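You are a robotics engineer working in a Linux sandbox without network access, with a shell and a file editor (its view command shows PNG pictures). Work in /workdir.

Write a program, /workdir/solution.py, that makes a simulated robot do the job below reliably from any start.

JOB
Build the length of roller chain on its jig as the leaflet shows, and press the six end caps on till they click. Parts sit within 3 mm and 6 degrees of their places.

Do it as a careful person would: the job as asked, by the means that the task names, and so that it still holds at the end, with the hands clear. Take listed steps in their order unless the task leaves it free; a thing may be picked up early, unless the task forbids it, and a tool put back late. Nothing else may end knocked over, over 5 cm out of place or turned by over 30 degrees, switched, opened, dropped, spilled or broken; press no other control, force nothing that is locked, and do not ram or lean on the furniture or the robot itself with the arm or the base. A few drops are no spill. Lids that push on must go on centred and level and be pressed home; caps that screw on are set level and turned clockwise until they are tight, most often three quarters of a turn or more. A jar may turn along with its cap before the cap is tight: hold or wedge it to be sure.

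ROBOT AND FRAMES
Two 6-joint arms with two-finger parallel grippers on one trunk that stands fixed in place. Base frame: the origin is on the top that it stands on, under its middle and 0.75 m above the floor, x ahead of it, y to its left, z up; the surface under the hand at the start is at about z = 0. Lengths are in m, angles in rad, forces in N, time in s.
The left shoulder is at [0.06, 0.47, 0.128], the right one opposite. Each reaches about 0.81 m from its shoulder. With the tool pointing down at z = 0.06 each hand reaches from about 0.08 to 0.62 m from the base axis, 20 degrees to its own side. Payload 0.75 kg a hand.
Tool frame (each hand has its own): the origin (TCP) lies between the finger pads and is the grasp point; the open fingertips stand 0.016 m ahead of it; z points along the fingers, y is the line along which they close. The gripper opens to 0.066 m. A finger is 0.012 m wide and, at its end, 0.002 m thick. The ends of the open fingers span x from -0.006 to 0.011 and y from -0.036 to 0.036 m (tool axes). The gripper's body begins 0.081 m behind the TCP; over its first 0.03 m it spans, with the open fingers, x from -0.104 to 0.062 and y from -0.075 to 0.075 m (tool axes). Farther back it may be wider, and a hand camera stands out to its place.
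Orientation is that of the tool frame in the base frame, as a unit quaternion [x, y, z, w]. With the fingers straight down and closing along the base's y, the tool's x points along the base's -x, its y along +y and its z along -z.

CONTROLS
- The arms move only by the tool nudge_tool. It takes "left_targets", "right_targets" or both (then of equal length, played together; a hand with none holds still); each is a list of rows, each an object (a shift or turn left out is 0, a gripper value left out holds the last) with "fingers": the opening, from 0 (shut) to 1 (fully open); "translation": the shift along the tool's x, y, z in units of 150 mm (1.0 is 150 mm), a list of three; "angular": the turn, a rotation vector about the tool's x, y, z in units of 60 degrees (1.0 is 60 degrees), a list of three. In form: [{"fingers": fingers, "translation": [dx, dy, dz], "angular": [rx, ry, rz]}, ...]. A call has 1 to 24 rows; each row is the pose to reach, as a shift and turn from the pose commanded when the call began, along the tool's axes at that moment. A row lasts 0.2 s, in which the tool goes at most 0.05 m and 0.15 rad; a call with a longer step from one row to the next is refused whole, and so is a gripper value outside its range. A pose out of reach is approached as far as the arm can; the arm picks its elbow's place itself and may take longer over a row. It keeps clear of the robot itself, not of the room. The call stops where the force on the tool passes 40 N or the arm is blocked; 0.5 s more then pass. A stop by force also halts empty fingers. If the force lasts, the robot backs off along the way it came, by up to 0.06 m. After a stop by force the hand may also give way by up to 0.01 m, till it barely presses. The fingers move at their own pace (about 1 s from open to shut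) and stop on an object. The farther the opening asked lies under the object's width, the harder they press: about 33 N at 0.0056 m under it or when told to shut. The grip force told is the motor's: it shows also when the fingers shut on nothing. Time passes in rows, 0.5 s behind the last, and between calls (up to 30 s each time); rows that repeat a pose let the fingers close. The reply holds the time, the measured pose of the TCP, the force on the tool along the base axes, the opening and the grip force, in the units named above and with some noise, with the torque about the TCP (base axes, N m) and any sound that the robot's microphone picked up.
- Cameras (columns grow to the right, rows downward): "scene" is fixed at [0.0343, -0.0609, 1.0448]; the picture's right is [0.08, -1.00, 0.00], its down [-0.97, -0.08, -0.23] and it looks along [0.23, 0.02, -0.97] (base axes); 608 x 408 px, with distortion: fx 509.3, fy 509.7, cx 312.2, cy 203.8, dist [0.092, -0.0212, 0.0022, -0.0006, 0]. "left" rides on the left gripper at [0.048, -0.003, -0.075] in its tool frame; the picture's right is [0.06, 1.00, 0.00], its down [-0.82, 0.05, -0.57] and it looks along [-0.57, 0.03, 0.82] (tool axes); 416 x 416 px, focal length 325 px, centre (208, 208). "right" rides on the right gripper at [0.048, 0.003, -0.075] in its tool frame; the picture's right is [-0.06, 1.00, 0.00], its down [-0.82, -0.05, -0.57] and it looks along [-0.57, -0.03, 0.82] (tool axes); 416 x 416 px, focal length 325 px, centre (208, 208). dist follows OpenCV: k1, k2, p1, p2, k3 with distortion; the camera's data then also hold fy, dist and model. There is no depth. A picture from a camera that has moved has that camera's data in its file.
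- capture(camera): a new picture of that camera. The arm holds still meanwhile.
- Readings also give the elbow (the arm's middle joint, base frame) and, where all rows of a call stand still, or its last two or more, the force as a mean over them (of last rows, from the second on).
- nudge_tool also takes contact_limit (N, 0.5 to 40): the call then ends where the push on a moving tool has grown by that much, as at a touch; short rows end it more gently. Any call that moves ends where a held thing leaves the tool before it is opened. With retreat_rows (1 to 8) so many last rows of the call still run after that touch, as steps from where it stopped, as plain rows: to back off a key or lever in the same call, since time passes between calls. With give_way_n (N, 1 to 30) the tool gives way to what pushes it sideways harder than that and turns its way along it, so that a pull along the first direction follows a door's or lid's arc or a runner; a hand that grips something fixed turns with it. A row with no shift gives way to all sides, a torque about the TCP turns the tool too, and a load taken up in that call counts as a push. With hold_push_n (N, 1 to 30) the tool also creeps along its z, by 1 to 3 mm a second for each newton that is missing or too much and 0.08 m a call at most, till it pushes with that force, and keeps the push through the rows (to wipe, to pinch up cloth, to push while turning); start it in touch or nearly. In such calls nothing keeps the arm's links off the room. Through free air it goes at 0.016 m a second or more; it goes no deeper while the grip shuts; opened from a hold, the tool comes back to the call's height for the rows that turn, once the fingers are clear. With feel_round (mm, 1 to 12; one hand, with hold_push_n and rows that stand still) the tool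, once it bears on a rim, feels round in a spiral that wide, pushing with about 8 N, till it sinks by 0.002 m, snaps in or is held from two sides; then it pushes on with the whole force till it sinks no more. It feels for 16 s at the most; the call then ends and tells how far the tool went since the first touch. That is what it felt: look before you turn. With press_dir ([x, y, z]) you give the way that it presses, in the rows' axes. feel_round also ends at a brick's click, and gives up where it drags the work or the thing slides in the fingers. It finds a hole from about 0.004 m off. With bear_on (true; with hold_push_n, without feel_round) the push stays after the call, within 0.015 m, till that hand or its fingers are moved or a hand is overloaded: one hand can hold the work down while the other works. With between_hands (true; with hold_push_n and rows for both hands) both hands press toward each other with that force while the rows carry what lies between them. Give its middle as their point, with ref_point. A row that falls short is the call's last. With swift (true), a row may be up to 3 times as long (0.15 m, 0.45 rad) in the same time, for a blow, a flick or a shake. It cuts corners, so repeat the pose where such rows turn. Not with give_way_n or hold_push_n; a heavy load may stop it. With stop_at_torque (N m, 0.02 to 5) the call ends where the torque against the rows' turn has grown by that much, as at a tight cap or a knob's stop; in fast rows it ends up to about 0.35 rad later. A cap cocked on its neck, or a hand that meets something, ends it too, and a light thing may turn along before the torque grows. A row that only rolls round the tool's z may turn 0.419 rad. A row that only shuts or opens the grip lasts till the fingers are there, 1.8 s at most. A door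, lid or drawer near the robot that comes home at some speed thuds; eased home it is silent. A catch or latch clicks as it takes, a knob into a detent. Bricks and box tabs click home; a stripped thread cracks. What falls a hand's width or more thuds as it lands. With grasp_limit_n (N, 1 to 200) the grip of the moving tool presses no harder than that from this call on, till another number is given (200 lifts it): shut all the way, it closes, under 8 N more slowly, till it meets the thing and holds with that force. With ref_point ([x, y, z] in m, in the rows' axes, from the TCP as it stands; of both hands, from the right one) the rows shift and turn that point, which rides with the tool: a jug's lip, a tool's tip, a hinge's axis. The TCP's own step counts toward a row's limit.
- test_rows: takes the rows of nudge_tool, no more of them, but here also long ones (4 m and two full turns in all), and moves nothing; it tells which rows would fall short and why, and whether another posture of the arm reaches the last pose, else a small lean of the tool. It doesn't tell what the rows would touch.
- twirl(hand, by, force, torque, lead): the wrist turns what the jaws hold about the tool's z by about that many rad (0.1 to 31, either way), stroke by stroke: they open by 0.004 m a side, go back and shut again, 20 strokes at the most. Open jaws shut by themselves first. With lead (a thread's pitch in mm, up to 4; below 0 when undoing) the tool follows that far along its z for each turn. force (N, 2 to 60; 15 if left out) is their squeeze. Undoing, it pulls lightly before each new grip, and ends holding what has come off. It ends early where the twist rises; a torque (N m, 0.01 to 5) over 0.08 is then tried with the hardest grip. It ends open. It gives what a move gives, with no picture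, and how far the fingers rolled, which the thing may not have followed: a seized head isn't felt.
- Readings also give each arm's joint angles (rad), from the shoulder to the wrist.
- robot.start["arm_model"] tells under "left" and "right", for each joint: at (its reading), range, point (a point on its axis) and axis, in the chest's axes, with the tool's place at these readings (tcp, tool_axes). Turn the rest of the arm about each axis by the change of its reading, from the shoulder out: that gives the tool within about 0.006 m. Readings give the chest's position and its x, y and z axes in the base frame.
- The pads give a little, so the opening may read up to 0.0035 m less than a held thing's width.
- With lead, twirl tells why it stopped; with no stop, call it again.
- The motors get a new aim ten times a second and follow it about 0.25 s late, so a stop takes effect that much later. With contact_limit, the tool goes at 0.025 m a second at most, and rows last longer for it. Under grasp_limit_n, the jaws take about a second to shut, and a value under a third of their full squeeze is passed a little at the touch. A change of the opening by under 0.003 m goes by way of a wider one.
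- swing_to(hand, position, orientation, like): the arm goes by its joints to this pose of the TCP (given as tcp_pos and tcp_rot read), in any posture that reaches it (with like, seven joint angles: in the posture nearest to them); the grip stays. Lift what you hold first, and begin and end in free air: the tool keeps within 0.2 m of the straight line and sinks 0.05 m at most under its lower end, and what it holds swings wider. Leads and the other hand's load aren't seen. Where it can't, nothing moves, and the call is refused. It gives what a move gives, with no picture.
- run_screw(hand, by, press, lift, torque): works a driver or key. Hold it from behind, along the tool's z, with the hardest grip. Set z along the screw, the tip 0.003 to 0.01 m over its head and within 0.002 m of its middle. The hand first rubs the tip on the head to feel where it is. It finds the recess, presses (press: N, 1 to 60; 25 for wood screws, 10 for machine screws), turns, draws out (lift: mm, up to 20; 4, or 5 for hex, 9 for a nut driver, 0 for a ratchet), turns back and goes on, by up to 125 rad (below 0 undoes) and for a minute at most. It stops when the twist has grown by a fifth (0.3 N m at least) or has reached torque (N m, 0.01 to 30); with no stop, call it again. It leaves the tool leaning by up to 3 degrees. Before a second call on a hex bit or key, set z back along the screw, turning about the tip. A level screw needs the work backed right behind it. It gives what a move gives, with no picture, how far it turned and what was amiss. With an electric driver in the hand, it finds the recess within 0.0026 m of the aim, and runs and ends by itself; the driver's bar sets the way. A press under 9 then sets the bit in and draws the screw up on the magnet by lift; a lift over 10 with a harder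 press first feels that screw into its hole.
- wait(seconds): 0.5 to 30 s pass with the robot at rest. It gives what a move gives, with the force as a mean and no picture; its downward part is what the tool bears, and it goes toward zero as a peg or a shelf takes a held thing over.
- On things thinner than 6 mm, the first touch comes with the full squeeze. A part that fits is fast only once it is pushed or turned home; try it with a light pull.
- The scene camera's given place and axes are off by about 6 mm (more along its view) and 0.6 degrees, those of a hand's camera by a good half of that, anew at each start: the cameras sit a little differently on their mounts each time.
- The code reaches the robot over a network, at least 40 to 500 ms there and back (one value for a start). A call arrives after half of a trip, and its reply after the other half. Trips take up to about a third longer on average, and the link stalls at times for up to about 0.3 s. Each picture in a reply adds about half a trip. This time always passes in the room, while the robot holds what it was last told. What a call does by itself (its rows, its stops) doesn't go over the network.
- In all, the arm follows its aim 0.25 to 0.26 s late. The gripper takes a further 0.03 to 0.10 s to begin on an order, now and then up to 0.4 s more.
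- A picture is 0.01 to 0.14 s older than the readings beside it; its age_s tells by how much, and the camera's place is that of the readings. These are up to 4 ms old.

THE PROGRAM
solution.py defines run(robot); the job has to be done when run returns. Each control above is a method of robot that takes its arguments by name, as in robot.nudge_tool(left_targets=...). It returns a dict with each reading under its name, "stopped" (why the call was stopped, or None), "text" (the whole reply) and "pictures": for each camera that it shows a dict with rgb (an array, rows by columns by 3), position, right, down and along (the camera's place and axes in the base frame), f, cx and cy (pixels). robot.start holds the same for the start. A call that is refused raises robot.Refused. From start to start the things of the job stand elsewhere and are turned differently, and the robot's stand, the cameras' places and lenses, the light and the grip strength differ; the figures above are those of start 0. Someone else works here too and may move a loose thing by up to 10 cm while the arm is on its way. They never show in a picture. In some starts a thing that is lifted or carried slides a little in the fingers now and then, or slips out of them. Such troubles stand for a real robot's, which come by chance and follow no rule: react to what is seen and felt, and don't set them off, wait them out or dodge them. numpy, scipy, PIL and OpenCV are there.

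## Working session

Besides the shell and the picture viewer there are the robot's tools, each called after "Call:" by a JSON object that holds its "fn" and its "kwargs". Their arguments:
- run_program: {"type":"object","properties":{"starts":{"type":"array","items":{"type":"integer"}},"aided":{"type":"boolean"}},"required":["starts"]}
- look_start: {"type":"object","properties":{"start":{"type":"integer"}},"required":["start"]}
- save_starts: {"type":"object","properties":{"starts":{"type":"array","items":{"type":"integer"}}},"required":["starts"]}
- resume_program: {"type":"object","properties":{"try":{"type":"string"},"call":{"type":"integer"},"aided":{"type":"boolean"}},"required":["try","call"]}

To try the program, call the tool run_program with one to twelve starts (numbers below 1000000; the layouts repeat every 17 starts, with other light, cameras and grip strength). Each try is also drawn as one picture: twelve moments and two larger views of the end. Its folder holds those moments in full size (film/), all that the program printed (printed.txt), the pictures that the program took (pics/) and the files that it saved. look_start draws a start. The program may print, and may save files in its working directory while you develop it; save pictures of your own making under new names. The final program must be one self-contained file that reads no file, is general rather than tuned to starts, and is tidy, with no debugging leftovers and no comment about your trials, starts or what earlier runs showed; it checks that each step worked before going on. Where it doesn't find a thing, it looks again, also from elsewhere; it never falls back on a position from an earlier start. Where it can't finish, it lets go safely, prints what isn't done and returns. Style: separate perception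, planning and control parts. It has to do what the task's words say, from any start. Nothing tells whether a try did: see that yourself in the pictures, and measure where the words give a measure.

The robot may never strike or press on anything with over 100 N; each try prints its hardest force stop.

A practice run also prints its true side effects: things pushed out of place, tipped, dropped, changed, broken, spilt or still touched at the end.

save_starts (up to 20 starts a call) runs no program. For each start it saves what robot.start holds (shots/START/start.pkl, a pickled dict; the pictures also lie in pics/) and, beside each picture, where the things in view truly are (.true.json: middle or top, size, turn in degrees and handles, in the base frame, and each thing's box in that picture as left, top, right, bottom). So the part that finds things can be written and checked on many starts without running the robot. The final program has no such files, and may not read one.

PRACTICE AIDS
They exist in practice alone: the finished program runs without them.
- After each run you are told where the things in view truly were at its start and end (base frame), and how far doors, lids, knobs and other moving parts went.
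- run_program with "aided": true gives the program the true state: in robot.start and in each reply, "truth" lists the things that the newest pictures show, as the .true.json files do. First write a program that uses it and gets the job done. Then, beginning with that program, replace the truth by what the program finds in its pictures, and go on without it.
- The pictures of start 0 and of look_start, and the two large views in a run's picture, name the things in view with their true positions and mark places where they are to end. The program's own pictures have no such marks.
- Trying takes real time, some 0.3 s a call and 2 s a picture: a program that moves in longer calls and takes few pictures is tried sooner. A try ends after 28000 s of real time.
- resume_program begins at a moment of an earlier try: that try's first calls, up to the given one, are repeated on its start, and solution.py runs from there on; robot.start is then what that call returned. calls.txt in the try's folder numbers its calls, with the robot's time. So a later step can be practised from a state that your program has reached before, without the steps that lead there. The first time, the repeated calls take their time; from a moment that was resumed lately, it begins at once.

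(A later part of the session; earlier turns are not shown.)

```bash
cd /workdir; cat src/j_hand.py src/k_job.py
```

```text
# ======================================================================================================
# Control: what a hand can do
# ======================================================================================================

PARKED = np.array([0.29, 0.45, 0.3])
LOOK_HEIGHT = 0.205
PAD_GIVE = 1.2 * MM
ENTERED = 4.5 * MM          # a part that has gone down so far is past the pins' tips or the holes' chamfers
# Where to try next, beside the slot, when a part doesn't go on.
ENTRY_SHIFTS = np.vstack([np.zeros((3, 3)), 1.6 * MM * circle(np.array([0, 3, 1, 4, 2, 5]) * 60 * DEG),
                          3 * MM * circle(np.array([0, 4, 2, 6, 1, 5, 3, 7]) * 45 * DEG)])


class Setback(Exception):
    """A step didn't work out."""


def expect(condition, complaint):
    if not condition:
        raise Setback(complaint)


def feet(shape, T):
    """The points of a part that first meet the jig or the pins when it comes down to this pose."""
    return np.array([[x * MM, 0, shape.high[2] * (T[2, 2] < -0.5)] for x in ([0] if shape.round else [PIN_X, -PIN_X])])


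class Hand(Arm):
    """An arm that looks about, takes parts up and puts them down."""

    def __init__(self, rig, kinematics):
        super().__init__(rig, kinematics)
        self.held = self.grasp = None       # the part in the fingers, as a Thing in the tool's frame, and how it is held
        self.parked = False

    def rise(self):
        postures = rise(self.kin, self.q, hand_balls(self.opening, self.held), CLEAR_HEIGHT + 0.01)
        if len(postures) > 2:
            expect(self.follow(in_rows(self.kin, postures, 0.012)), 'stopped on the way up')

    def travel(self, goals, things, opening=FULL_OPENING):
        """Goes to the first of these postures to which there is a free way. Returns whether there was one."""
        self.rise()
        for q in goals:
            path = route(self.kin, self.q, q, hand_balls(self.opening if self.held else opening, self.held), things)
            if path is not None:
                self.parked = False
                expect(self.follow(path, None if self.held else opening), 'stopped on the way')
                return True
        return False

    def come_down(self, T, things, opening):
        """Travels to above this pose and goes straight down to it."""
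        q = self.kin.solve(T)
        expect(q is not None, 'out of reach')
        postures = rise(self.kin, q, hand_balls(opening, self.held), CLEAR_HEIGHT + 0.01)[::-1]
        expect(self.travel(postures[:1], things, opening), 'no free way')
        expect(self.follow(in_rows(self.kin, postures, 0.015)), 'stopped on the way down')

    def park(self, things):
        q = self.kin.solve(pose(PARKED * [1, -self.kin.sign, 1], hand_turn(0, 0)))
        expect(self.parked or self.travel([q], things), 'no free way')
        self.parked = True

    def look_at(self, target, things, earlier, height=LOOK_HEIGHT, **options):
        """A list with a view of the target from a new side; empty if there is no place to look from."""
        earlier = [view for view in earlier if norm(view.eye - target) < SIGHT_RANGE and view.shows(target[None])[0]]
        places = itertools.islice(viewpoints(self.kin, self.q, target, height, things, earlier, **options), 3)
        return [self.look()] if self.travel(places, things) else []

    def look_round(self, target, things, **options):
        views = self.look_at(target, things, [], **options)
        return views + self.look_at(target, things, views, **options)

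    def settle(self, goal, points, above=4 * MM, below=0.0):
        """Comes to just above the goal, aims the points at their places and lowers them to it, or beyond."""
        expect(self.line(shifted(goal, (above + 6 * MM) * UP), 6 * MM) and self.line(shifted(goal, above * UP), 2 * MM),
               'stopped close to the goal')
        self.aim(goal, points)
        expect(self.dip(shifted(goal, -below * UP), points), 'stopped at the goal')

    def take(self, goal, grasp, shape):
        """Closes the open fingers on the part at this pose of the tool. A part that is taken with the very
        fingertips lies flat on something, and they go down till they touch that."""
        pads = grasp.pinch + np.outer([0.5, -0.5], [0, max(grasp.width, 0.03), 0])
        self.settle(goal, pads)
        for _ in range(2):
            miss = self.miss(goal, pads).mean(0)
            if 1.5 * MM < abs(miss[2]) < 6 * MM or norm(miss[:2]) > 2.2 * MM:
                self.aim(goal, pads)
                self.dip(goal, pads)
        miss = self.miss(goal, pads).mean(0)
        expect(norm(np.r_[miss[:2], max(miss[2], 0)]) < 3.5 * MM, 'the fingers do not get down to the %s' % shape.name)
        if grasp.at_tips:
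            self.dip(shifted(goal, -3.5 * MM * UP), pads)
            self.relax()
        wide = self.opening
        self.set_fingers(0)
        note('take', 'miss', self.miss(goal, pads).mean(0) * 1000, 'open', self.opening * 1000)
        if abs(self.opening + PAD_GIVE - grasp.width) > 2.5 * MM:
            self.set_fingers(wide)
            raise Setback('the fingers did not close on the %s' % shape.name)
        pinch = pose(grasp.pinch)
        askew = to_twist(inverse(self.tool @ pinch) @ goal @ pinch) * [1, 0, 1, 0, 1, 0]       # the pads true up the rest
        self.held, self.grasp = Thing(shape, pinch @ from_twist(askew) @ inverse(grasp.pose @ pinch)), grasp

    def still_holds(self):
        return self.held is not None and abs(self.opening + PAD_GIVE - self.grasp.width) < 4 * MM

    def look_at_load(self):
        """Finds how the part lies in the fingers. Returns whether the picture shows it."""
        expect(self.still_holds(), 'the %s has left the fingers' % self.held.shape.name)
        seen = in_hand(self.look(), self.held, self.grasp.pinch)
        note('in hand', round(seen.share, 2), to_twist(pose(-self.grasp.pinch) @ seen.pose @ self.grasp.pose @ pose(self.grasp.pinch)) * [1000, 1000, 1000, 57, 57, 57])
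        if seen.share > DOUBTFUL:
            self.held = seen
        return seen.share > DOUBTFUL

    def check_hold(self):
        expect(self.look_at_load(), 'the %s does not show in the fingers' % self.held.shape.name)

    def goal(self, T, height=0.0):
        """The tool's pose that puts the held part so far above this pose."""
        return shifted(T, height * UP) @ inverse(self.held.pose)

    def feet(self, T):
        """The held part's feet, in the tool's frame."""
        return carry(self.held.pose, feet(self.held.shape, T))

    def height_over(self, T):
        """How far the held part's highest foot is above where this pose has it."""
        return self.miss(self.goal(T), self.feet(T))[:, 2].max()

    def enter(self, T, depth):
        """Starts the held part on the pins, or in the holes, that begin so far above this pose."""
        for shift in ENTRY_SHIFTS:
            entry = shifted(T, shift + depth * UP)
            self.settle(self.goal(entry), self.feet(T), 3 * MM, 7 * MM)
            note('dip', self.miss(self.goal(entry), self.feet(T)) * 1000)
            if self.height_over(entry) > -ENTERED - MM:
                self.dip(self.goal(entry, -12 * MM), self.feet(T))
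            self.check_hold()
            note('enter', shift[:2] * 1000, self.miss(self.goal(entry), self.feet(T)) * 1000)
            if self.height_over(entry) < -ENTERED:
                return
            self.line(shifted(self.tool, 14 * MM * UP), 4 * MM)
            self.check_hold()
        raise Setback('the %s does not go on' % self.held.shape.name)

    def slide_down(self, goal):
        """Goes down to this pose of the tool, for as long as what it bears on gives way."""
        start = self.tool[2, 3] - goal[2, 3]
        for level in np.linspace(start, 0, max(int(np.ceil(start / 0.016)), 0) + 1)[1:]:
            free = self.line(shifted(goal, level * UP), 4 * MM, touching=True)
            if not free or self.tool[2, 3] - goal[2, 3] > level + 8 * MM:
                break
        note('slid', start * 1000, self.miss(goal, np.zeros((1, 3)))[0] * 1000)

    def press(self, goal, most):
        """Presses beyond the goal, harder each time, till a click is heard. Returns whether it was."""
        for beyond in np.arange(2 * MM, most, 3 * MM):
            if self.rig.clicks or not self.line(shifted(goal, -beyond * UP), 2 * MM, touching=True):
                break
        note('press', beyond * 1000, self.miss(goal, np.zeros((1, 3)))[0] * 1000)
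        return self.rig.clicks > 0

    def release(self, opening):
        self.relax()
        self.set_fingers(opening)
        self.held = None
        self.rise()


# ======================================================================================================
# The job
# ======================================================================================================

# What to keep clear of before the table has been seen: the parts, and wherever the leaflet and the wall may be.
UNSEEN_PARTS = Thing(block_shape('parts', 700, 1400, 165), pose([0.3, 0, 0]))
UNSEEN_LEAFLET = Thing(block_shape('leaflet', 300, 640, 340), pose([0.41, 0, 0], rot_y(12 * DEG)) @ pose([0.15, 0, 0]))
WALL = block_shape('wall', 1500, 200, 1000)
SWEEP = [(0.45, 0.54), (0.3, 0.54), (0.21, 0.54), (0.21, 0.42), (0.3, 0.42), (0.45, 0.42), (0.45, 0.3), (0.3, 0.3),
         (0.17, 0.33), (0.07, 0.28), (0.15, 0.18), (0.3, 0.18), (0.45, 0.18), (0.45, 0.06), (0.3, 0.06), (0.15, 0.06)]
MOST_SETBACKS = 4           # in a row, with no part added to the chain between them
MOST_SEARCHES, MOST_MOVES = 3, 45


class Job:
    def __init__(self, robot):
        self.robot, self.rig = robot, Rig(robot, Hand)
        self.hands = self.rig.arms
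        self.kins = [hand.kin for hand in self.hands]
        self.scene = None
        self.shunned = []           # the poses of the tool at which something went wrong
        self.latest = None          # the part that was last set down on its way, and its slot
        self.doubted = []           # the things that have seemed to be gone from their places

    def obstacles(self, unsure=False):
        if self.scene is None:
            return [UNSEEN_PARTS, UNSEEN_LEAFLET, Thing(WALL, pose([0.3, 0.72, 0]))]
        return self.scene.things + [Thing(WALL, pose([0.3, self.scene.jig.pose[1, 3] + 0.78, 0]))] \
            + [UNSEEN_PARTS] * unsure + [UNSEEN_LEAFLET] * (self.scene.leaflet is None)

    def use(self, kin):
        """The hand of this arm, once the other one is out of its way."""
        for hand in self.hands:
            if hand.kin is not kin:
                hand.park(self.obstacles())
        return self.hands[self.kins.index(kin)]

    def look_over(self, targets, views):
        """Adds a view of each target, taken by the nearer hand."""
        for kin in self.kins:
            for target in targets:
                if (target[1] < 0) == (kin.side == 'right'):
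                    views += self.use(kin).look_at(target, self.obstacles(True), views)

    def look_round(self, kin, target, **options):
        """Views of the target from two sides, by this arm's camera or, if that cannot get there, by the other's."""
        views = []
        for kin in sorted(self.kins, key=lambda other: other is not kin):
            views = views or self.use(kin).look_round(target, self.obstacles(), **options)
        return views

    def calibrate(self, views):
        """Finds the jig and the arms' errors, with more views of the jig from all sides."""
        sightings = [(view, local) for view in views if abs(view.eye[1]) < 0.35
                     for local in [sight_jig(view)] if local is not None]
        expect(sightings, 'the jig does not show')
        for kin, turn in itertools.product(self.kins, range(9)):
            jig = rough_calibration(sightings, self.kins)
            for view in views:
                view.place(view.nudge)
            for view in self.use(kin).look_at(carry(jig.pose, [0.02 * (-1) ** turn, 0, 0.02]), self.obstacles(),
                                              [view for view in views if view.kin is kin],
                                              LOOK_HEIGHT + 0.045 * (turn % 3 == 2), tilts=(5, 20, 35, 48), roll_worth=0.5):
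                views.append(view)
                sightings += [(view, local) for local in [sight_jig(view)] if local is not None]
        jig = rough_calibration(sightings, self.kins)
        fine_calibration(views, [jig], self.kins)
        scene = Scene(jig)
        scene.find_fixtures(views)
        fine_calibration(views, scene.fixtures, self.kins)
        shares = [support([view for view, _ in sightings if view.kin is kin], jig)[0] for kin in self.kins]
        note('calibrated', len(sightings), shares, jig.pose[:3, 3] * 1000, heading(jig.pose) / DEG)
        expect(min(shares) > SURE, 'the views of the jig do not agree')
        self.scene = Scene(jig)
        note('errors', {kin.side: kin.errors.tolist() for kin in self.kins}, jig.pose.tolist())

    def survey(self):
        """Finds out where everything is."""
        jitter = CHANCE.uniform(-0.02, 0.02, 2) * bool(self.scene)
        views = []
        self.look_over([np.r_[(spot + jitter) * [1, side], 0] for side in (1, -1) for spot in SWEEP], views)
        if self.scene is None:
            self.calibrate(views)
        scene = self.scene
        scene.find_fixtures(views)
        scene.forget_moved_parts(views)
        scene.find_parts(views)
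        for slot in scene.due:
            if slot.tried and scene.lacks(slot.shape):
                slot.filled = self.looks_seated(slot)
        for _ in range(MOST_SEARCHES):
            note('found', [sum(part.shape is step[0] for part in scene.loose) for step in STEPS], len(scene.trays))
            if scene.complete:
                break
            self.look_over([spot for spot in scene.spots(views)[:4] for _ in range(2)] + scene.blind_spots(views)[:6], views)
            scene.find_parts(views)
            scene.find_odd_parts(views)

    def plan(self):
        """The next move, planned for the part as it shows from close by, and those views of it."""
        move = plan_step(self.kins, self.scene, self.obstacles(), self.shunned, self.latest)
        expect(move is not None, 'no %s is found within reach' % self.scene.due[0].shape.name)
        if move.part in self.scene.slots:
            move.part = self.scene.vacate(move.part)
        part, slot, before = move.part, move.slot, move.part.pose
        views = self.look_round(move.kin, part.middle, tilts=(14, 26, 38))
        strays = [thing for thing in self.scene.strays(views) if thing not in self.doubted]
        self.doubted += strays
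        expect(not strays, 'something has moved: ' + ', '.join(thing.shape.name for thing in strays))
        expect(views and self.scene.follow(views, part), 'the %s is not where it was' % part.shape.name)
        note('side', round(part.share, 2), to_twist(inverse(before) @ part.pose) * [1000, 1000, 1000, 57, 57, 57])
        if norm(carry(before, part.shape.corners) - carry(part.pose, part.shape.corners)).max() > 4 * MM:
            move = plan_part(self.kins, part, slot, [], self.obstacles(), self.shunned)
            expect(move.kin is not None, 'the %s cannot be reached' % part.shape.name)
        return move, views

    def pick(self, hand, move, views):
        part, hold = move.part, move.start.hold(move.kin, move.grasp)
        grip = inverse(move.start.pose) @ hold.pose @ move.grasp.pose
        self.shunned.append((hand.side, part.pose @ grip))
        hand.come_down(shifted(part.pose @ grip, 0.028 * UP), self.obstacles(), hold.opening)
        close, before = hand.look(), part.pose
        self.scene.follow(views + [close], part)
        share, amount = support([close], part, self.scene.things)
        note('close', round(part.share, 2), round(share, 2), int(amount), to_twist(inverse(before) @ part.pose) * [1000, 1000, 1000, 57, 57, 57])
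        expect(share > DOUBTFUL or amount < 15, 'the %s is not where it was' % part.shape.name)
        hand.take(part.pose @ grip, move.grasp, part.shape)
        self.scene.loose.remove(part)
        expect(hand.line(shifted(hand.tool, 0.028 * UP), 4 * MM), 'stopped while lifting')
        self.shunned.pop()

    def bring(self, hand, move):
        """Brings the held part over the move's end. Returns the hold there, as the part now lies in the fingers."""
        hold = move.end.hold(move.kin, move.grasp)
        hand.come_down(hand.goal(hold.pose, move.end.lift), self.obstacles(), hand.opening)
        expect(hand.look_at_load() or move.end.slot is None, 'the %s does not show in the fingers' % hand.held.shape.name)
        hold = move.end.try_hold(hand.kin, hold.pose, inverse(hand.held.pose), hold.opening, 2 * MM)
        expect(hold.pose is not None, 'the %s lies badly in the fingers' % hand.held.shape.name)
        return hold

    def set_down(self, hand, move):
        hold = self.bring(hand, move)
        hand.settle(hand.goal(hold.pose, hold.short), hand.feet(hold.pose), below=1.5 * MM)
        part = Thing(hand.held.shape, hold.pose)
        self.scene.loose.append(part)
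        hand.release(hold.opening)
        return part

    def insert(self, hand, move):
        slot = move.slot
        slot.tried, slot.checked = True, False
        self.shunned.append((hand.side, hand.goal(move.end.hold(move.kin, move.grasp).pose)))
        hold = self.bring(hand, move)
        self.rig.clicks = 0
        hand.enter(hold.pose, slot.depth)
        self.shunned.pop()
        slot.filled = True
        if slot.shape is END_CAP:
            slot.home = hand.press(hand.goal(hold.pose), 15 * MM)
        else:
            hand.slide_down(hand.goal(hold.pose, hold.short or -1.5 * MM))
        hand.release(hold.opening)

    def looks_seated(self, slot):
        """Looks from two sides whether there is a part on the slot's seat."""
        kin = min(self.hands, key=lambda hand: hand.parked).kin
        return self.scene.seated(self.look_round(kin, slot.middle, tilts=(38, 50), across=slot.pose[:3, 0]), slot)

    def press_home(self, slot):
        move = plan_press(self.kins, slot, self.obstacles())
        if move.kin is not None:
            hand, hold = self.use(move.kin), move.end.hold(move.kin, move.grasp)
            seated = hold.pose @ move.grasp.pose
            note('PRESS', slot.name, hand.side, round(move.cost, 1), hold.short * 1000)
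            hand.come_down(shifted(seated, move.end.lift * UP), self.obstacles(), 0.0)
            self.rig.clicks = 0
            hand.settle(shifted(seated, (slot.depth + 2 * MM) * UP), move.grasp.pinch[None])
            hand.slide_down(shifted(seated, (hold.short or -4 * MM) * UP))
            if slot.shape is END_CAP:
                slot.home = hand.press(seated, 24 * MM)
            hand.release(0.0)

    def check(self, slot):
        """Sees that the part in the slot is on its seat, and that a cap has clicked; presses on it if not."""
        for pressed in range(3):
            seated = self.looks_seated(slot)
            slot.home = seated and (slot.home or slot.shape is not END_CAP)
            if slot.home or pressed == 2:
                break
            self.press_home(slot)
        slot.filled, slot.checked = seated, True
        expect(slot.filled, '%s is not in its place' % slot.name)

    def move_part(self):
        move, views = self.plan()
        hand = self.use(move.kin)
        note('MOVE', move.slot.name, hand.side, round(move.cost, 1), move.part.middle * 1000, 'slot' if move.end.slot else move.end.pose[:3, 3] * 1000, 'w', move.grasp.width * 1000, 'lean', round(np.arccos(-move.grasp.pose[2, 2]) / DEG), 'at', carry(move.grasp.pose, move.grasp.pinch) * 1000, 'deep', move.grasp.pinch[2] * 1000)
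        self.pick(hand, move, views)
        if move.end.slot is None:
            self.latest = self.set_down(hand, move), move.slot
        else:
            self.insert(hand, move)

    def recover(self):
        """Gets the hands empty and clear."""
        for hand in self.hands:
            hand.relax()
            if hand.still_holds():
                hand.rise()
                move = plan_set_down(hand.kin, hand.held, hand.grasp.width, hand.tool, self.obstacles())
                expect(move.kin is not None, 'no place to set the %s down' % hand.held.shape.name)
                self.set_down(hand, move)
            hand.held = None
            hand.rise()

    def build(self):
        self.survey()
        for _ in range(MOST_MOVES):
            for slot in self.scene.slots:
                if slot.filled and not slot.checked:
                    self.check(slot)
            if not self.scene.due:
                break
            self.move_part()

    def finish(self):
        self.recover()
        for hand in self.hands:
            hand.park(self.obstacles())

    def attempt(self, *actions):
        """Takes the actions in turn. Returns whether all of them worked out."""
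        try:
            for action in actions:
                action()
            return True
        except (Setback, self.robot.Refused) as setback:
            print('Setback:', setback)
            note('SETBACK', setback)
            return False

    def run(self):
        setbacks = most_placed = 0
        while setbacks < MOST_SETBACKS and not self.attempt(self.recover, self.build):
            placed = sum(slot.filled for slot in self.scene.slots) if self.scene else 0
            setbacks, most_placed = 1 if placed > most_placed else setbacks + 1, max(placed, most_placed)
        any(self.attempt(self.finish) for _ in range(3))
        undone = [slot.name for slot in self.scene.slots if not slot.home] if self.scene else ['the whole chain']
        print('Not done: ' + ', '.join(undone) if undone else 'The chain is built.')


def run(robot):
    Job(robot).run()
```

```bash
cd /workdir; cat src/hh_moves.py src/h_planning.py
```

```text
# ======================================================================================================
# Planning: grasps, and the moves that take a part to its slot
# ======================================================================================================

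EYE_IN_TOOL = np.array([48, 0, -75]) * MM


class Grasp:
    """A way to hold a part: the pads close on a point in it, which lies so deep along the fingers (mm). With a roll,
    the hand comes from the part's side."""

    def __init__(self, point, azimuth, lean, depth, width, cost, roll=0.0):
        self.pinch = np.array([0.175 * depth, 0, depth]) * MM
        self.pose = pose(np.array(point) * MM, rot_x(roll) @ hand_turn(azimuth * DEG, lean * DEG)) @ pose(-self.pinch)
        self.width, self.at_tips = width * MM, depth > 15.5
        x, _, z = inverse(self.pose)[:3, 3] - EYE_IN_TOOL
        self.cost = cost + min(max(7 - np.arctan2(-x, z) / DEG, 0) / 4, 1.5) ** 2       # the feet should be in sight


def grasps(height, azimuth, width, leans, best_lean, depths, cost, offsets=(0,), roll=0.0):
    return [Grasp((x, 0, height), azimuth, lean, depth, width, cost + min(((lean - best_lean) / 35) ** 2, 2) + 0.4 * i, roll)
            for lean in leans for i, depth in enumerate(depths) for x in offsets]


def turns(count, flips):
    return [pose(turn=rot_z(2 * np.pi * i / count)) @ flip for i in range(count) for flip in flips]


def flip_of(shape):
    return pose(2 * shape.middle, rot_x(np.pi))


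ENDS, SIDES_ON = 90, 0      # the azimuths at which the fingers close along a link and across it
GRASPS = {
    PIN_LINK: grasps(60, ENDS, 37.1, range(-35, 76, 10), 33, (4, 12, 14.5), 0)
    + grasps(45, ENDS, 37.1, range(35, 76, 10), 40, (4, 12, 14.5), 0.2)
    + grasps(80, ENDS, 37.1, range(-35, 76, 10), 25, (4, 12, 14.5), 0.6)
    + grasps(105, ENDS, 37.1, range(-35, 76, 10), 20, (4, 12, 15), 1.5)
    + grasps(45, ENDS, 37.1, (-120, -105, -90, -75, -60, -50, 85, 100, 115), 0, (13,), -1),
    INNER_LINK: grasps(7, ENDS, 47.4, range(-45, 66, 10), 25, (11.5, 13.5), 0)
    + grasps(7, SIDES_ON, 15.7, range(-30, 46, 15), 0, (11.5, 13.5), 0.5)
    + grasps(7, SIDES_ON, 15.7, range(-60, 61, 15), 0, (13,), 1.5, (-16, 16))
    + grasps(7, SIDES_ON, 14, (-20, 0, 20, 40), 0, (13,), 0, (0, -12, 12), QUARTER),
    OUTER_PLATE: grasps(1.1, SIDES_ON, 15.7, range(-30, 46, 10), 0, (12,), 0)
    + grasps(1.1, SIDES_ON, 15.7, (0,), 0, (15.6,), 1.5) + grasps(1.1, ENDS, 47.4, range(-30, 31, 15), 0, (15.6,), 2.5),
    ROLLER: grasps(96, SIDES_ON, 20.5, range(-45, 76, 10), 5, (4, 9.5), 0),
    END_CAP: grasps(8.5, SIDES_ON, 15.8, range(-40, 66, 10), 5, (12, 13.5), 0)
    + grasps(6.5, SIDES_ON, 15.8, [*range(-150, -115, 5), *range(125, 151, 5)], 0, (13.5,), 0)}
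# How the shut fingertips may be set on a part to press it down.
PRESSES = {shape: grasps(top + 3.5, ENDS, 0, range(35, 76, 10), 45, (16.6,), 0)
           for shape, top in ((PIN_LINK, 11.1), (INNER_LINK, 14), (OUTER_PLATE, 2.2))}
PRESSES[END_CAP] = grasps(14.7, SIDES_ON, 0, (0, 10), 0, (16.6,), 0) + grasps(17, SIDES_ON, 0, (20, 35), 0, (16.6,), 1)
SYMMETRIES = {shape: turns(count, [pose()] + [flip_of(shape)] * flips) for shape, count, flips in (
    (PIN_LINK, 2, False), (INNER_LINK, 2, True), (OUTER_PLATE, 2, True), (ROLLER, 16, True), (END_CAP, 16, False))}
# How a part may be set down on the way: its turn and the yaws to try.
WAYSIDE_RESTS = {PIN_LINK: [(rot_x(92.2 * DEG), range(0, 360, 30)), (np.eye(3), range(0, 180, 30))],
                 OUTER_PLATE: [(np.eye(3), range(0, 180, 30))],
                 INNER_LINK: [(np.eye(3), range(0, 180, 30)), (rot_x(QUARTER), range(0, 180, 45))],
                 ROLLER: [(np.eye(3), [0])], END_CAP: [(np.eye(3), [0]), (rot_x(103 * DEG), range(0, 360, 45))]}
PICK_SPARES, RELEASE_SPARE = (18 * MM, 8 * MM, 4 * MM), 7 * MM      # how much wider than the part the fingers stand
HOVER = 22 * MM
EXTRA_MOVE = 3.0
STRAYING = 3 * MM * circle(np.arange(8) * np.pi / 4)        # how far beside its goal a hand may come down


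class Hold:
    """A hand at a site: the part's pose there, the fingers' opening, and how far above that pose the hand stops."""

    def __init__(self, cost, T=None, opening=0.0, short=0.0):
        self.cost, self.pose, self.opening, self.short = cost, T, opening, short


class Site:
    """A place where a part is taken up or set down. It goes straight up or down there by the lift."""

    def __init__(self, shape, T, things, shunned=(), slot=None, risk=0.0):
        self.shape, self.pose, self.slot, self.shunned, self.risk = shape, T, slot, shunned, risk
        self.things = things
        self.lift = HOVER + (0.01 if slot is None else slot.depth)
        self.most_fall = 0.0 if slot is None else max(slot.depth - 0.035, 0)
        self.spares = PICK_SPARES if slot is None else (RELEASE_SPARE,)
        self.known_reaches, self.known_holds = {}, {}

    def reaches(self, kin, grasp):
        """The like poses of the part that the arm reaches with this grasp, as (cost, pose), the cheapest first."""
        if (kin, grasp) not in self.known_reaches:
            found = []
            for T in self.pose @ np.array(SYMMETRIES[self.shape]):
                tool = T @ grasp.pose
                if tool[2, 2] < -0.25 and abs(tool[2, 1]) < 0.38:
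                    high = kin.solve(shifted(tool, self.lift * UP))
                    low = None if high is None else kin.solve(tool)
                    if low is not None and np.abs(high - low).max() < 1:
                        failures = sum(side == kin.side and norm(to_twist(inverse(failed) @ tool) * SHUN_SCALE) < 1
                                       for side, failed in self.shunned)
                        found.append((max(strain(kin, high), strain(kin, low)) + 10 * tool[2, 1] ** 2 + 2.5 * failures
                                      + self.risk, T))
            self.known_reaches[kin, grasp] = sorted(found, key=lambda entry: entry[0])
        return self.known_reaches[kin, grasp]

    def least_cost(self, kin, grasp):
        return min([cost for cost, _ in self.reaches(kin, grasp)[:1]] + [np.inf])

    def hold(self, kin, grasp):
        """The best hold with this grasp that has room."""
        if (kin, grasp) not in self.known_holds:
            best = Hold(np.inf)
            for (cost, T), (i, spare) in itertools.product(self.reaches(kin, grasp), enumerate(self.spares)):
                if cost + 0.7 * i < best.cost:
                    hold = self.try_hold(kin, T, grasp.pose, min(grasp.width + spare, FULL_OPENING))
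                    hold.cost += cost + 0.7 * i
                    best = min(best, hold, key=lambda option: option.cost)
            self.known_holds[kin, grasp] = best
        return self.known_holds[kin, grasp]

    def try_hold(self, kin, T, grasp_pose, opening, grace=0.0):
        """What it costs in room and in fall to come down to the part at this pose, or to leave from it."""
        heights = np.linspace(0, self.lift, int(self.lift / 0.008) + 2)
        path = [kin.solve(shifted(T @ grasp_pose, height * UP)) for height in heights]
        if any(q is None for q in path):
            return Hold(np.inf)
        bare, laden = hand_balls(opening), hand_balls(opening, Thing(self.shape, inverse(grasp_pose)))
        things = around(self.things, carry(T, self.shape.middle), None, 0.35) + [Thing(self.shape, T)]
        tight = room(kin, path, bare, things) < -0.5 * MM - grace
        lowest = np.flatnonzero(tight).max() + 2 if tight.any() else 0
        if lowest >= len(path) or heights[lowest] > self.most_fall + 5 * grace * bool(self.most_fall):
            return Hold(np.inf)
        upper = rise(kin, path[-1], laden, CLEAR_HEIGHT + 0.01)
        if min(room(kin, upper, laden, things[:-1]).min(), room(kin, upper, bare, things).min()) < -grace:
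            return Hold(np.inf)
        wide = bare + np.outer(np.clip((0.01 - bare[:, 2]) * 0.12, 0, 0.009), [0, 0, 0, 1])
        squeeze = max(-room(kin, path[lowest::2] + upper, wide, things).min(), 0)
        tips = bare[bare[:, 2] > 0]
        graze = gaps(carry(kin.tool(path[lowest]), tips[:, :3]) + STRAYING[:, None], tips[:, 3], things[:-1]).min()
        return Hold((squeeze / 0.006) ** 2 + (min(graze + 0.5 * MM, 0) / MM) ** 2
                    + 2 * heights[lowest] / (self.most_fall + MM), T, opening, heights[lowest])


SHUN_SCALE = np.array([1 / 0.025] * 3 + [1 / 0.3] * 3)


class Move:
    """One hand takes a part from one site to another."""

    def __init__(self, cost, kin=None, grasp=None, start=None, end=None):
        self.cost, self.kin, self.grasp, self.start, self.end = cost, kin, grasp, start, end
        self.part = self.slot = None


def best_move(kins, start, end, limit=np.inf):
    options = [(grasp.cost + start.least_cost(kin, grasp), kin, grasp) for kin in kins for grasp in GRASPS[start.shape]]
    options = [(cost + end.least_cost(kin, grasp), kin, grasp) for cost, kin, grasp in options if cost < limit]
    best = Move(np.inf)
    for bound, kin, grasp in sorted(options, key=lambda option: option[0]):
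        if bound >= min(best.cost, limit):
            break
        cost = grasp.cost + start.hold(kin, grasp).cost
        if cost < min(best.cost, limit) and cost + end.hold(kin, grasp).cost < best.cost:
            best = Move(cost + end.hold(kin, grasp).cost, kin, grasp, start, end)
    return best


def waysides(shape, rests, things, near, shunned=()):
    """Sites on the bare table where a part can wait for another grasp: between the arms, or near a given point."""
    points = grid(np.arange(0.12, 0.45, 0.02), np.arange(-0.4, 0.41, 0.02), [0.02])
    free = np.min([thing.distance(points * [1, 1, 0] + height * UP) for thing in things for height in (0.005, 0.1)], 0)
    spots = []
    for y in (0, 0, near[1] / 4, -near[1] / 8, near[1] / 2):
        merit = np.minimum(free, 0.075) - 0.25 * np.abs(points[:, 1] - y) - 0.08 * np.abs(points[:, 0] - 0.22) \
            - (free < 0.04) - sum(norm(points - spot) < 0.055 for spot in spots + [near])
        spots.append(points[merit.argmax()])
    poses = [pose(spot * [1, 1, 0], rot_z(yaw * DEG)) @ resting(shape, turn, shape.middle[2])
             for turn, yaws in rests for spot in spots for yaw in yaws]
    return [Site(shape, T, things, shunned, risk=2.0 * (shape is PIN_LINK and T[2, 2] > 0.5)) for T in poses
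            if min(thing.distance(carry(T, shape.balls[:, :3])).min() for thing in things) > 0.022]


def plan_set_down(kin, held, width, tool, things):
    """A move that sets down a part which lies thus in the fingers: squarely if it can, else as it hangs."""
    actual = Grasp((0, 0, 0), 0, 0, 0, width / MM, 0)
    actual.pose = inverse(held.pose)
    best = Move(np.inf)
    for rests in (WAYSIDE_RESTS[held.shape], [(hand_turn(0, 0) @ held.pose[:3, :3], range(0, 360, 45))]):
        for site in waysides(held.shape, rests, things, tool[:3, 3]) if best.kin is None else ():
            site.most_fall = 0.02
            if best.cost > 1 and site.least_cost(kin, actual) < best.cost and site.hold(kin, actual).cost < best.cost:
                best = Move(site.hold(kin, actual).cost, kin, actual, None, site)
    return best


def plan_press(kins, slot, things):
    """A move of the shut fingertips down onto the slot's part."""
    site = Site(slot.shape, slot.pose, [thing for thing in things if thing is not slot], slot=slot)
    return min([Move(np.inf)] + [Move(press.cost + site.hold(kin, press).cost, kin, press, None, site)
                                 for kin in kins for press in PRESSES.get(slot.shape, ())], key=lambda move: move.cost)


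def plan_part(kins, part, slot, slots, things, shunned):
    """The first move of the best way to fill the slot with the part: straight there, or by way of a wayside. A pin
    link can also go by way of another of the slots: into an empty one, or after the link in a filled one has moved on."""
    things = [thing for thing in things if thing is not part]
    start, end = Site(part.shape, part.pose, things, shunned), Site(part.shape, slot.pose, things, shunned, slot)
    best = best_move(kins, start, end)
    for other in slots:
        if other.shape is part.shape is PIN_LINK and other is not slot and best.cost > EXTRA_MOVE:
            rest = [thing for thing in things if thing is not other]
            move = best_move(kins, start, Site(part.shape, other.pose, rest, shunned, other))
            if other.filled:
                onward = best_move(kins, Site(part.shape, other.pose, rest + [part], shunned),
                                   Site(part.shape, slot.pose, rest + [part], shunned, slot))
                move, onward.cost, onward.part = onward, move.cost + onward.cost + EXTRA_MOVE, other
            best = min(best, move, key=lambda option: option.cost)
    stops = waysides(part.shape, WAYSIDE_RESTS[part.shape], things, part.middle, shunned) if best.cost > EXTRA_MOVE else ()
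    for count, wayside in enumerate(stops):
        if best.cost < EXTRA_MOVE + 1 + 0.25 * count:
            break
        second = best_move(kins, wayside, end, best.cost - EXTRA_MOVE)
        first = best_move(kins, start, wayside, best.cost - EXTRA_MOVE - second.cost) if second.kin else second
        if first.cost + second.cost + EXTRA_MOVE < best.cost:
            best = Move(first.cost + second.cost + EXTRA_MOVE, first.kin, first.grasp, start, wayside)
    if best.kin is not None:
        best.part, best.slot = best.part or part, best.end.slot or slot
    return best


def plan_step(kins, scene, things, shunned, latest):
    """The next move towards filling one of the slots that are due, or None. Parts and slots are paired across the
    table; the part that was last set down goes first."""
    slots = sorted(scene.due, key=lambda slot: slot.middle[1])
    parts = sorted((part for part in scene.loose if part.shape is slots[0].shape), key=lambda part: part.middle[1])
    pairs = list(zip(parts, slots))[::-1]
    pairs = [pair for pair in [latest] if pair and pair[0] in parts and pair[1] in slots] + pairs
    best = Move(np.inf)
    for part, slot in pairs:
        best = min(best, plan_part(kins, part, slot, scene.slots, things, shunned), key=lambda move: move.cost)
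        if best.cost < 3 * EXTRA_MOVE:
            break
    return best if best.kin else None


# ======================================================================================================
# Planning: room for the arms, routes and places to look from
# ======================================================================================================

# Balls that cover a finger and the hand's body, with a margin that grows away from the fingertips (mm, tool axes).
FINGER_BALLS = np.array([(x, y, z, radius) for z, far, near, y, radius in (
    (15.6, -1.2, 6.7, 1.0, 1.0), (12.5, -1.8, 6.8, 1.8, 2.2), (8, -2.6, 6.8, 2.9, 3.6), (2, -3.6, 6.9, 4.4, 5.2),
    (-6, -5, 7, 6.3, 7.2), (-16, -7, 7.2, 9, 9.5), (-28, -9.5, 8.5, 12.5, 12), (-44, -12, 11, 15.5, 15.5),
    (-63, -9, 9, 16, 19)) for x in (far, near)]) * MM
BODY_BALLS = np.array([(x, y, -90, 26) for x in (-9, 9) for y in (-62, -37, -12, 12, 37, 62)]
                      + [(x, y, z, 31) for x, z in ((-72, -127), (-89, -114)) for y in (-7, 7)]
                      + [(0, 0, -125, 41), (0, 0, -165, 45), (0, 0, -200, 50), (51, 0, -80, 19), (34, 0, -82, 15),
                         (-46, 0, -132, 24), (-36, 0, -101, 21)]) * MM
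FOREARM_RADIUS, UPPER_ARM_RADIUS = 0.05, 0.052
BASE_GUARD = post_shape('arm base', (114, 82))        # the robot keeps its hands out of this,
FINGER_LEEWAY = 10 * MM                               # but lets the fingers in by so much
CLEAR_HEIGHT = 0.18         # nothing on the table but the leaflet reaches so high
SIGHT_ANGLE = 28 * DEG      # between the fingers and the middle of what they leave free of the picture


def hand_balls(opening, load=None):
    """Balls in the tool's frame; a load is a Thing whose pose is given in that frame."""
    finger = FINGER_BALLS + [0, opening / 2, 0, 0]
    held = [] if load is None else [np.column_stack([carry(load.pose, load.shape.balls[:, :3]), load.shape.balls[:, 3]])]
    return np.vstack([finger, finger * [1, -1, 1, 1], BODY_BALLS] + held)


def room(kin, path, balls, things):
    """For each posture of the path, the least room that hand and forearm have to the things and to the robot."""
    chains = [kin.chain(q) for q in path]
    elbows, wrists = (np.array([chain[1][i] for chain in chains]) for i in (2, 3))
    forearm = wrists[:, None] + np.linspace(0.2, 1, 5)[:, None] * (elbows - wrists)[:, None]
    true = np.array([carry(kin.tool(q), balls[:, :3]) for q in path])
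    read = np.array([carry(chain[0], balls[:, :3]) for chain in chains])
    guards = [Thing(POLE, pose(0.1 * UP)), Thing(BASE_GUARD, pose([*kin.shoulder[:2], 0.1]))]       # lifted off the table
    own = 2 * len(FINGER_BALLS) + len(BODY_BALLS)
    guarded = balls[:own, 3] - FINGER_LEEWAY * (np.arange(own) < 2 * len(FINGER_BALLS))
    upper = np.array([rot_z(kin.sign * q[0]) @ rot_y(q[1]) @ UP for q in path])[:, None]
    along = np.clip(((read - kin.shoulder) * upper).sum(2), 0, UPPER_ARM[2])[..., None]
    return np.min([gaps(true, balls[:, 3], things).min(1), gaps(read[:, :own] + 0.1 * UP, guarded, guards).min(1),
                   gaps(forearm, FOREARM_RADIUS, list(things) + BODY[:1]).min(1),
                   (norm(read - kin.shoulder - along * upper) - balls[:, 3]).min(1) - UPPER_ARM_RADIUS], 0)


def strain(kin, q):
    """What a posture costs: near full stretch, a joint's end or a straight wrist the arm is less exact."""
    stretch = norm(kin.chain(q)[1][3] - kin.shoulder)
    spare = np.minimum(q - JOINT_LOW, JOINT_HIGH - q)
    return (max(stretch - 0.54, 0) / 0.035) ** 2 + (np.maximum(1 - spare / 0.12, 0) ** 2).sum() \
        + (max(0.6 - q[4], 0) / 0.3) ** 2


def within_reach(kin, T):
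    """The joint angles for this pose; where it is out of reach, those for a pose nearer to the shoulder."""
    wrist = T[:3, 3] - HAND_LENGTH * T[:3, 2] - kin.shoulder
    out = np.hypot(wrist[0], wrist[1])
    most = np.sqrt(max((WRIST_REACH - 0.008) ** 2 - wrist[2] ** 2, 0.01))
    return np.clip(kin.solve(shifted(T, wrist * [1, 1, 0] * min(most / out - 1, 0)), False), JOINT_LOW, JOINT_HIGH)


def rise(kin, q, balls, height):
    """The postures from q up to where the hand and its load are wholly above this height."""
    T = kin.tool(q)
    lack = height - (carry(T, balls[:, :3])[:, 2] - balls[:, 3]).min()
    return [q] + [within_reach(kin, shifted(T, h * UP)) for h in np.linspace(0, lack, max(int(lack / 0.02) + 2, 1))[1:]
                  if lack > 0]


def in_rows(kin, postures, step=0.03, turn=0.1):
    """A path through the postures, cut into rows that are no longer than this."""
    postures = np.array(postures)
    lengths = [0.0]
    for a, b in zip(postures, postures[1:]):
        twists = np.array([kin.jacobian(q) @ (b - a) for q in (a, (a + b) / 2, b)])
        lengths.append(lengths[-1] + max(norm(twists[:, :3]).max() / step, norm(twists[:, 3:]).max() / turn,
                                         np.abs(b - a).max() / turn / 1.5, 1e-6))
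    marks = np.linspace(0, lengths[-1], int(np.ceil(lengths[-1])) + 1)[1:]
    return np.column_stack([np.interp(marks, lengths, joint) for joint in postures.T])


def route(kin, start, goal, balls, things):
    """Rows that go up, over everything and down to the goal, or None. Close postures are joined directly."""
    def clear(postures, margin, floor):
        path = in_rows(kin, postures, 0.012, 0.06)
        lowest = min((carry(kin.tool(q), balls[:, :3])[:, 2] - balls[:, 3]).min() for q in path)
        ends = room(kin, [postures[0], postures[-1]], balls, things).min()
        return lowest > floor and room(kin, path, balls, things).min() > min(margin, ends - 0.002)

    if norm(kin.tool(start)[:3, 3] - kin.tool(goal)[:3, 3]) < 0.06 and clear([start, goal], 0.012, 0):
        return in_rows(kin, [start, goal])
    up, down = rise(kin, start, balls, CLEAR_HEIGHT + 0.01), rise(kin, goal, balls, CLEAR_HEIGHT + 0.01)[::-1]
    for attempt in range(150):
        stray = min(attempt, 30) / 30 * (CHANCE.normal(size=6) * [0.3, 0.25, 0.3, 0.4, 0.4, 0.6] - [0, 0.3, 0, 0, 0, 0])
        over = [up[-1], np.clip((up[-1] + down[0]) / 2 + stray, JOINT_LOW, JOINT_HIGH), down[0]]
        if clear(over, 0.015, CLEAR_HEIGHT - 0.012):
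            return in_rows(kin, up + over + down)
    return None


def viewpoints(kin, q_now, target, height, things, earlier, tilts=(8, 22, 36), roll_worth=0.0, across=(0, 0, 0)):
    """Postures with the hand at this height from which the camera sees the target, best first: from another side
    than in the earlier views, as much across the given direction as it can, and with one of the tilts if it can."""
    options = []
    for azimuth, tilt in grid(np.arange(-180, 180, 22.5), [*tilts, max(tilts) + 12]) * DEG:
        turn = hand_turn(azimuth, tilt - SIGHT_ANGLE)
        sight = turn @ [-np.sin(SIGHT_ANGLE), 0, np.cos(SIGHT_ANGLE)]
        to_eye = turn @ kin.mount()[:3, 3]
        eye = target + sight * (height + to_eye[2] - target[2]) / sight[2]
        q = kin.solve(pose(eye - to_eye, turn))
        if q is not None:
            news = min([angle_between(sight, target - view.eye) + roll_worth * angle_between(turn[:, 1], view.tool[:3, 1])
                        for view in earlier] + [0.7 + roll_worth])
            hidden = any(thing.hides(target[None], eye, 0.004)[0] for thing in things
                         if thing.distance(target[None])[0] > 0.012)
            options.append((0.05 * np.abs(q - q_now).max() + 0.1 * strain(kin, q) + 2 * (sight @ across) ** 2 + hidden - news
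                            + 0.6 * (tilt > (max(tilts) + 1) * DEG) + 0.04 * CHANCE.random(), tuple(q)))
    balls = hand_balls(FULL_OPENING)
    return (np.array(q) for _, q in sorted(options) if room(kin, [np.array(q)], balls, things)[0] > 0.012)
```

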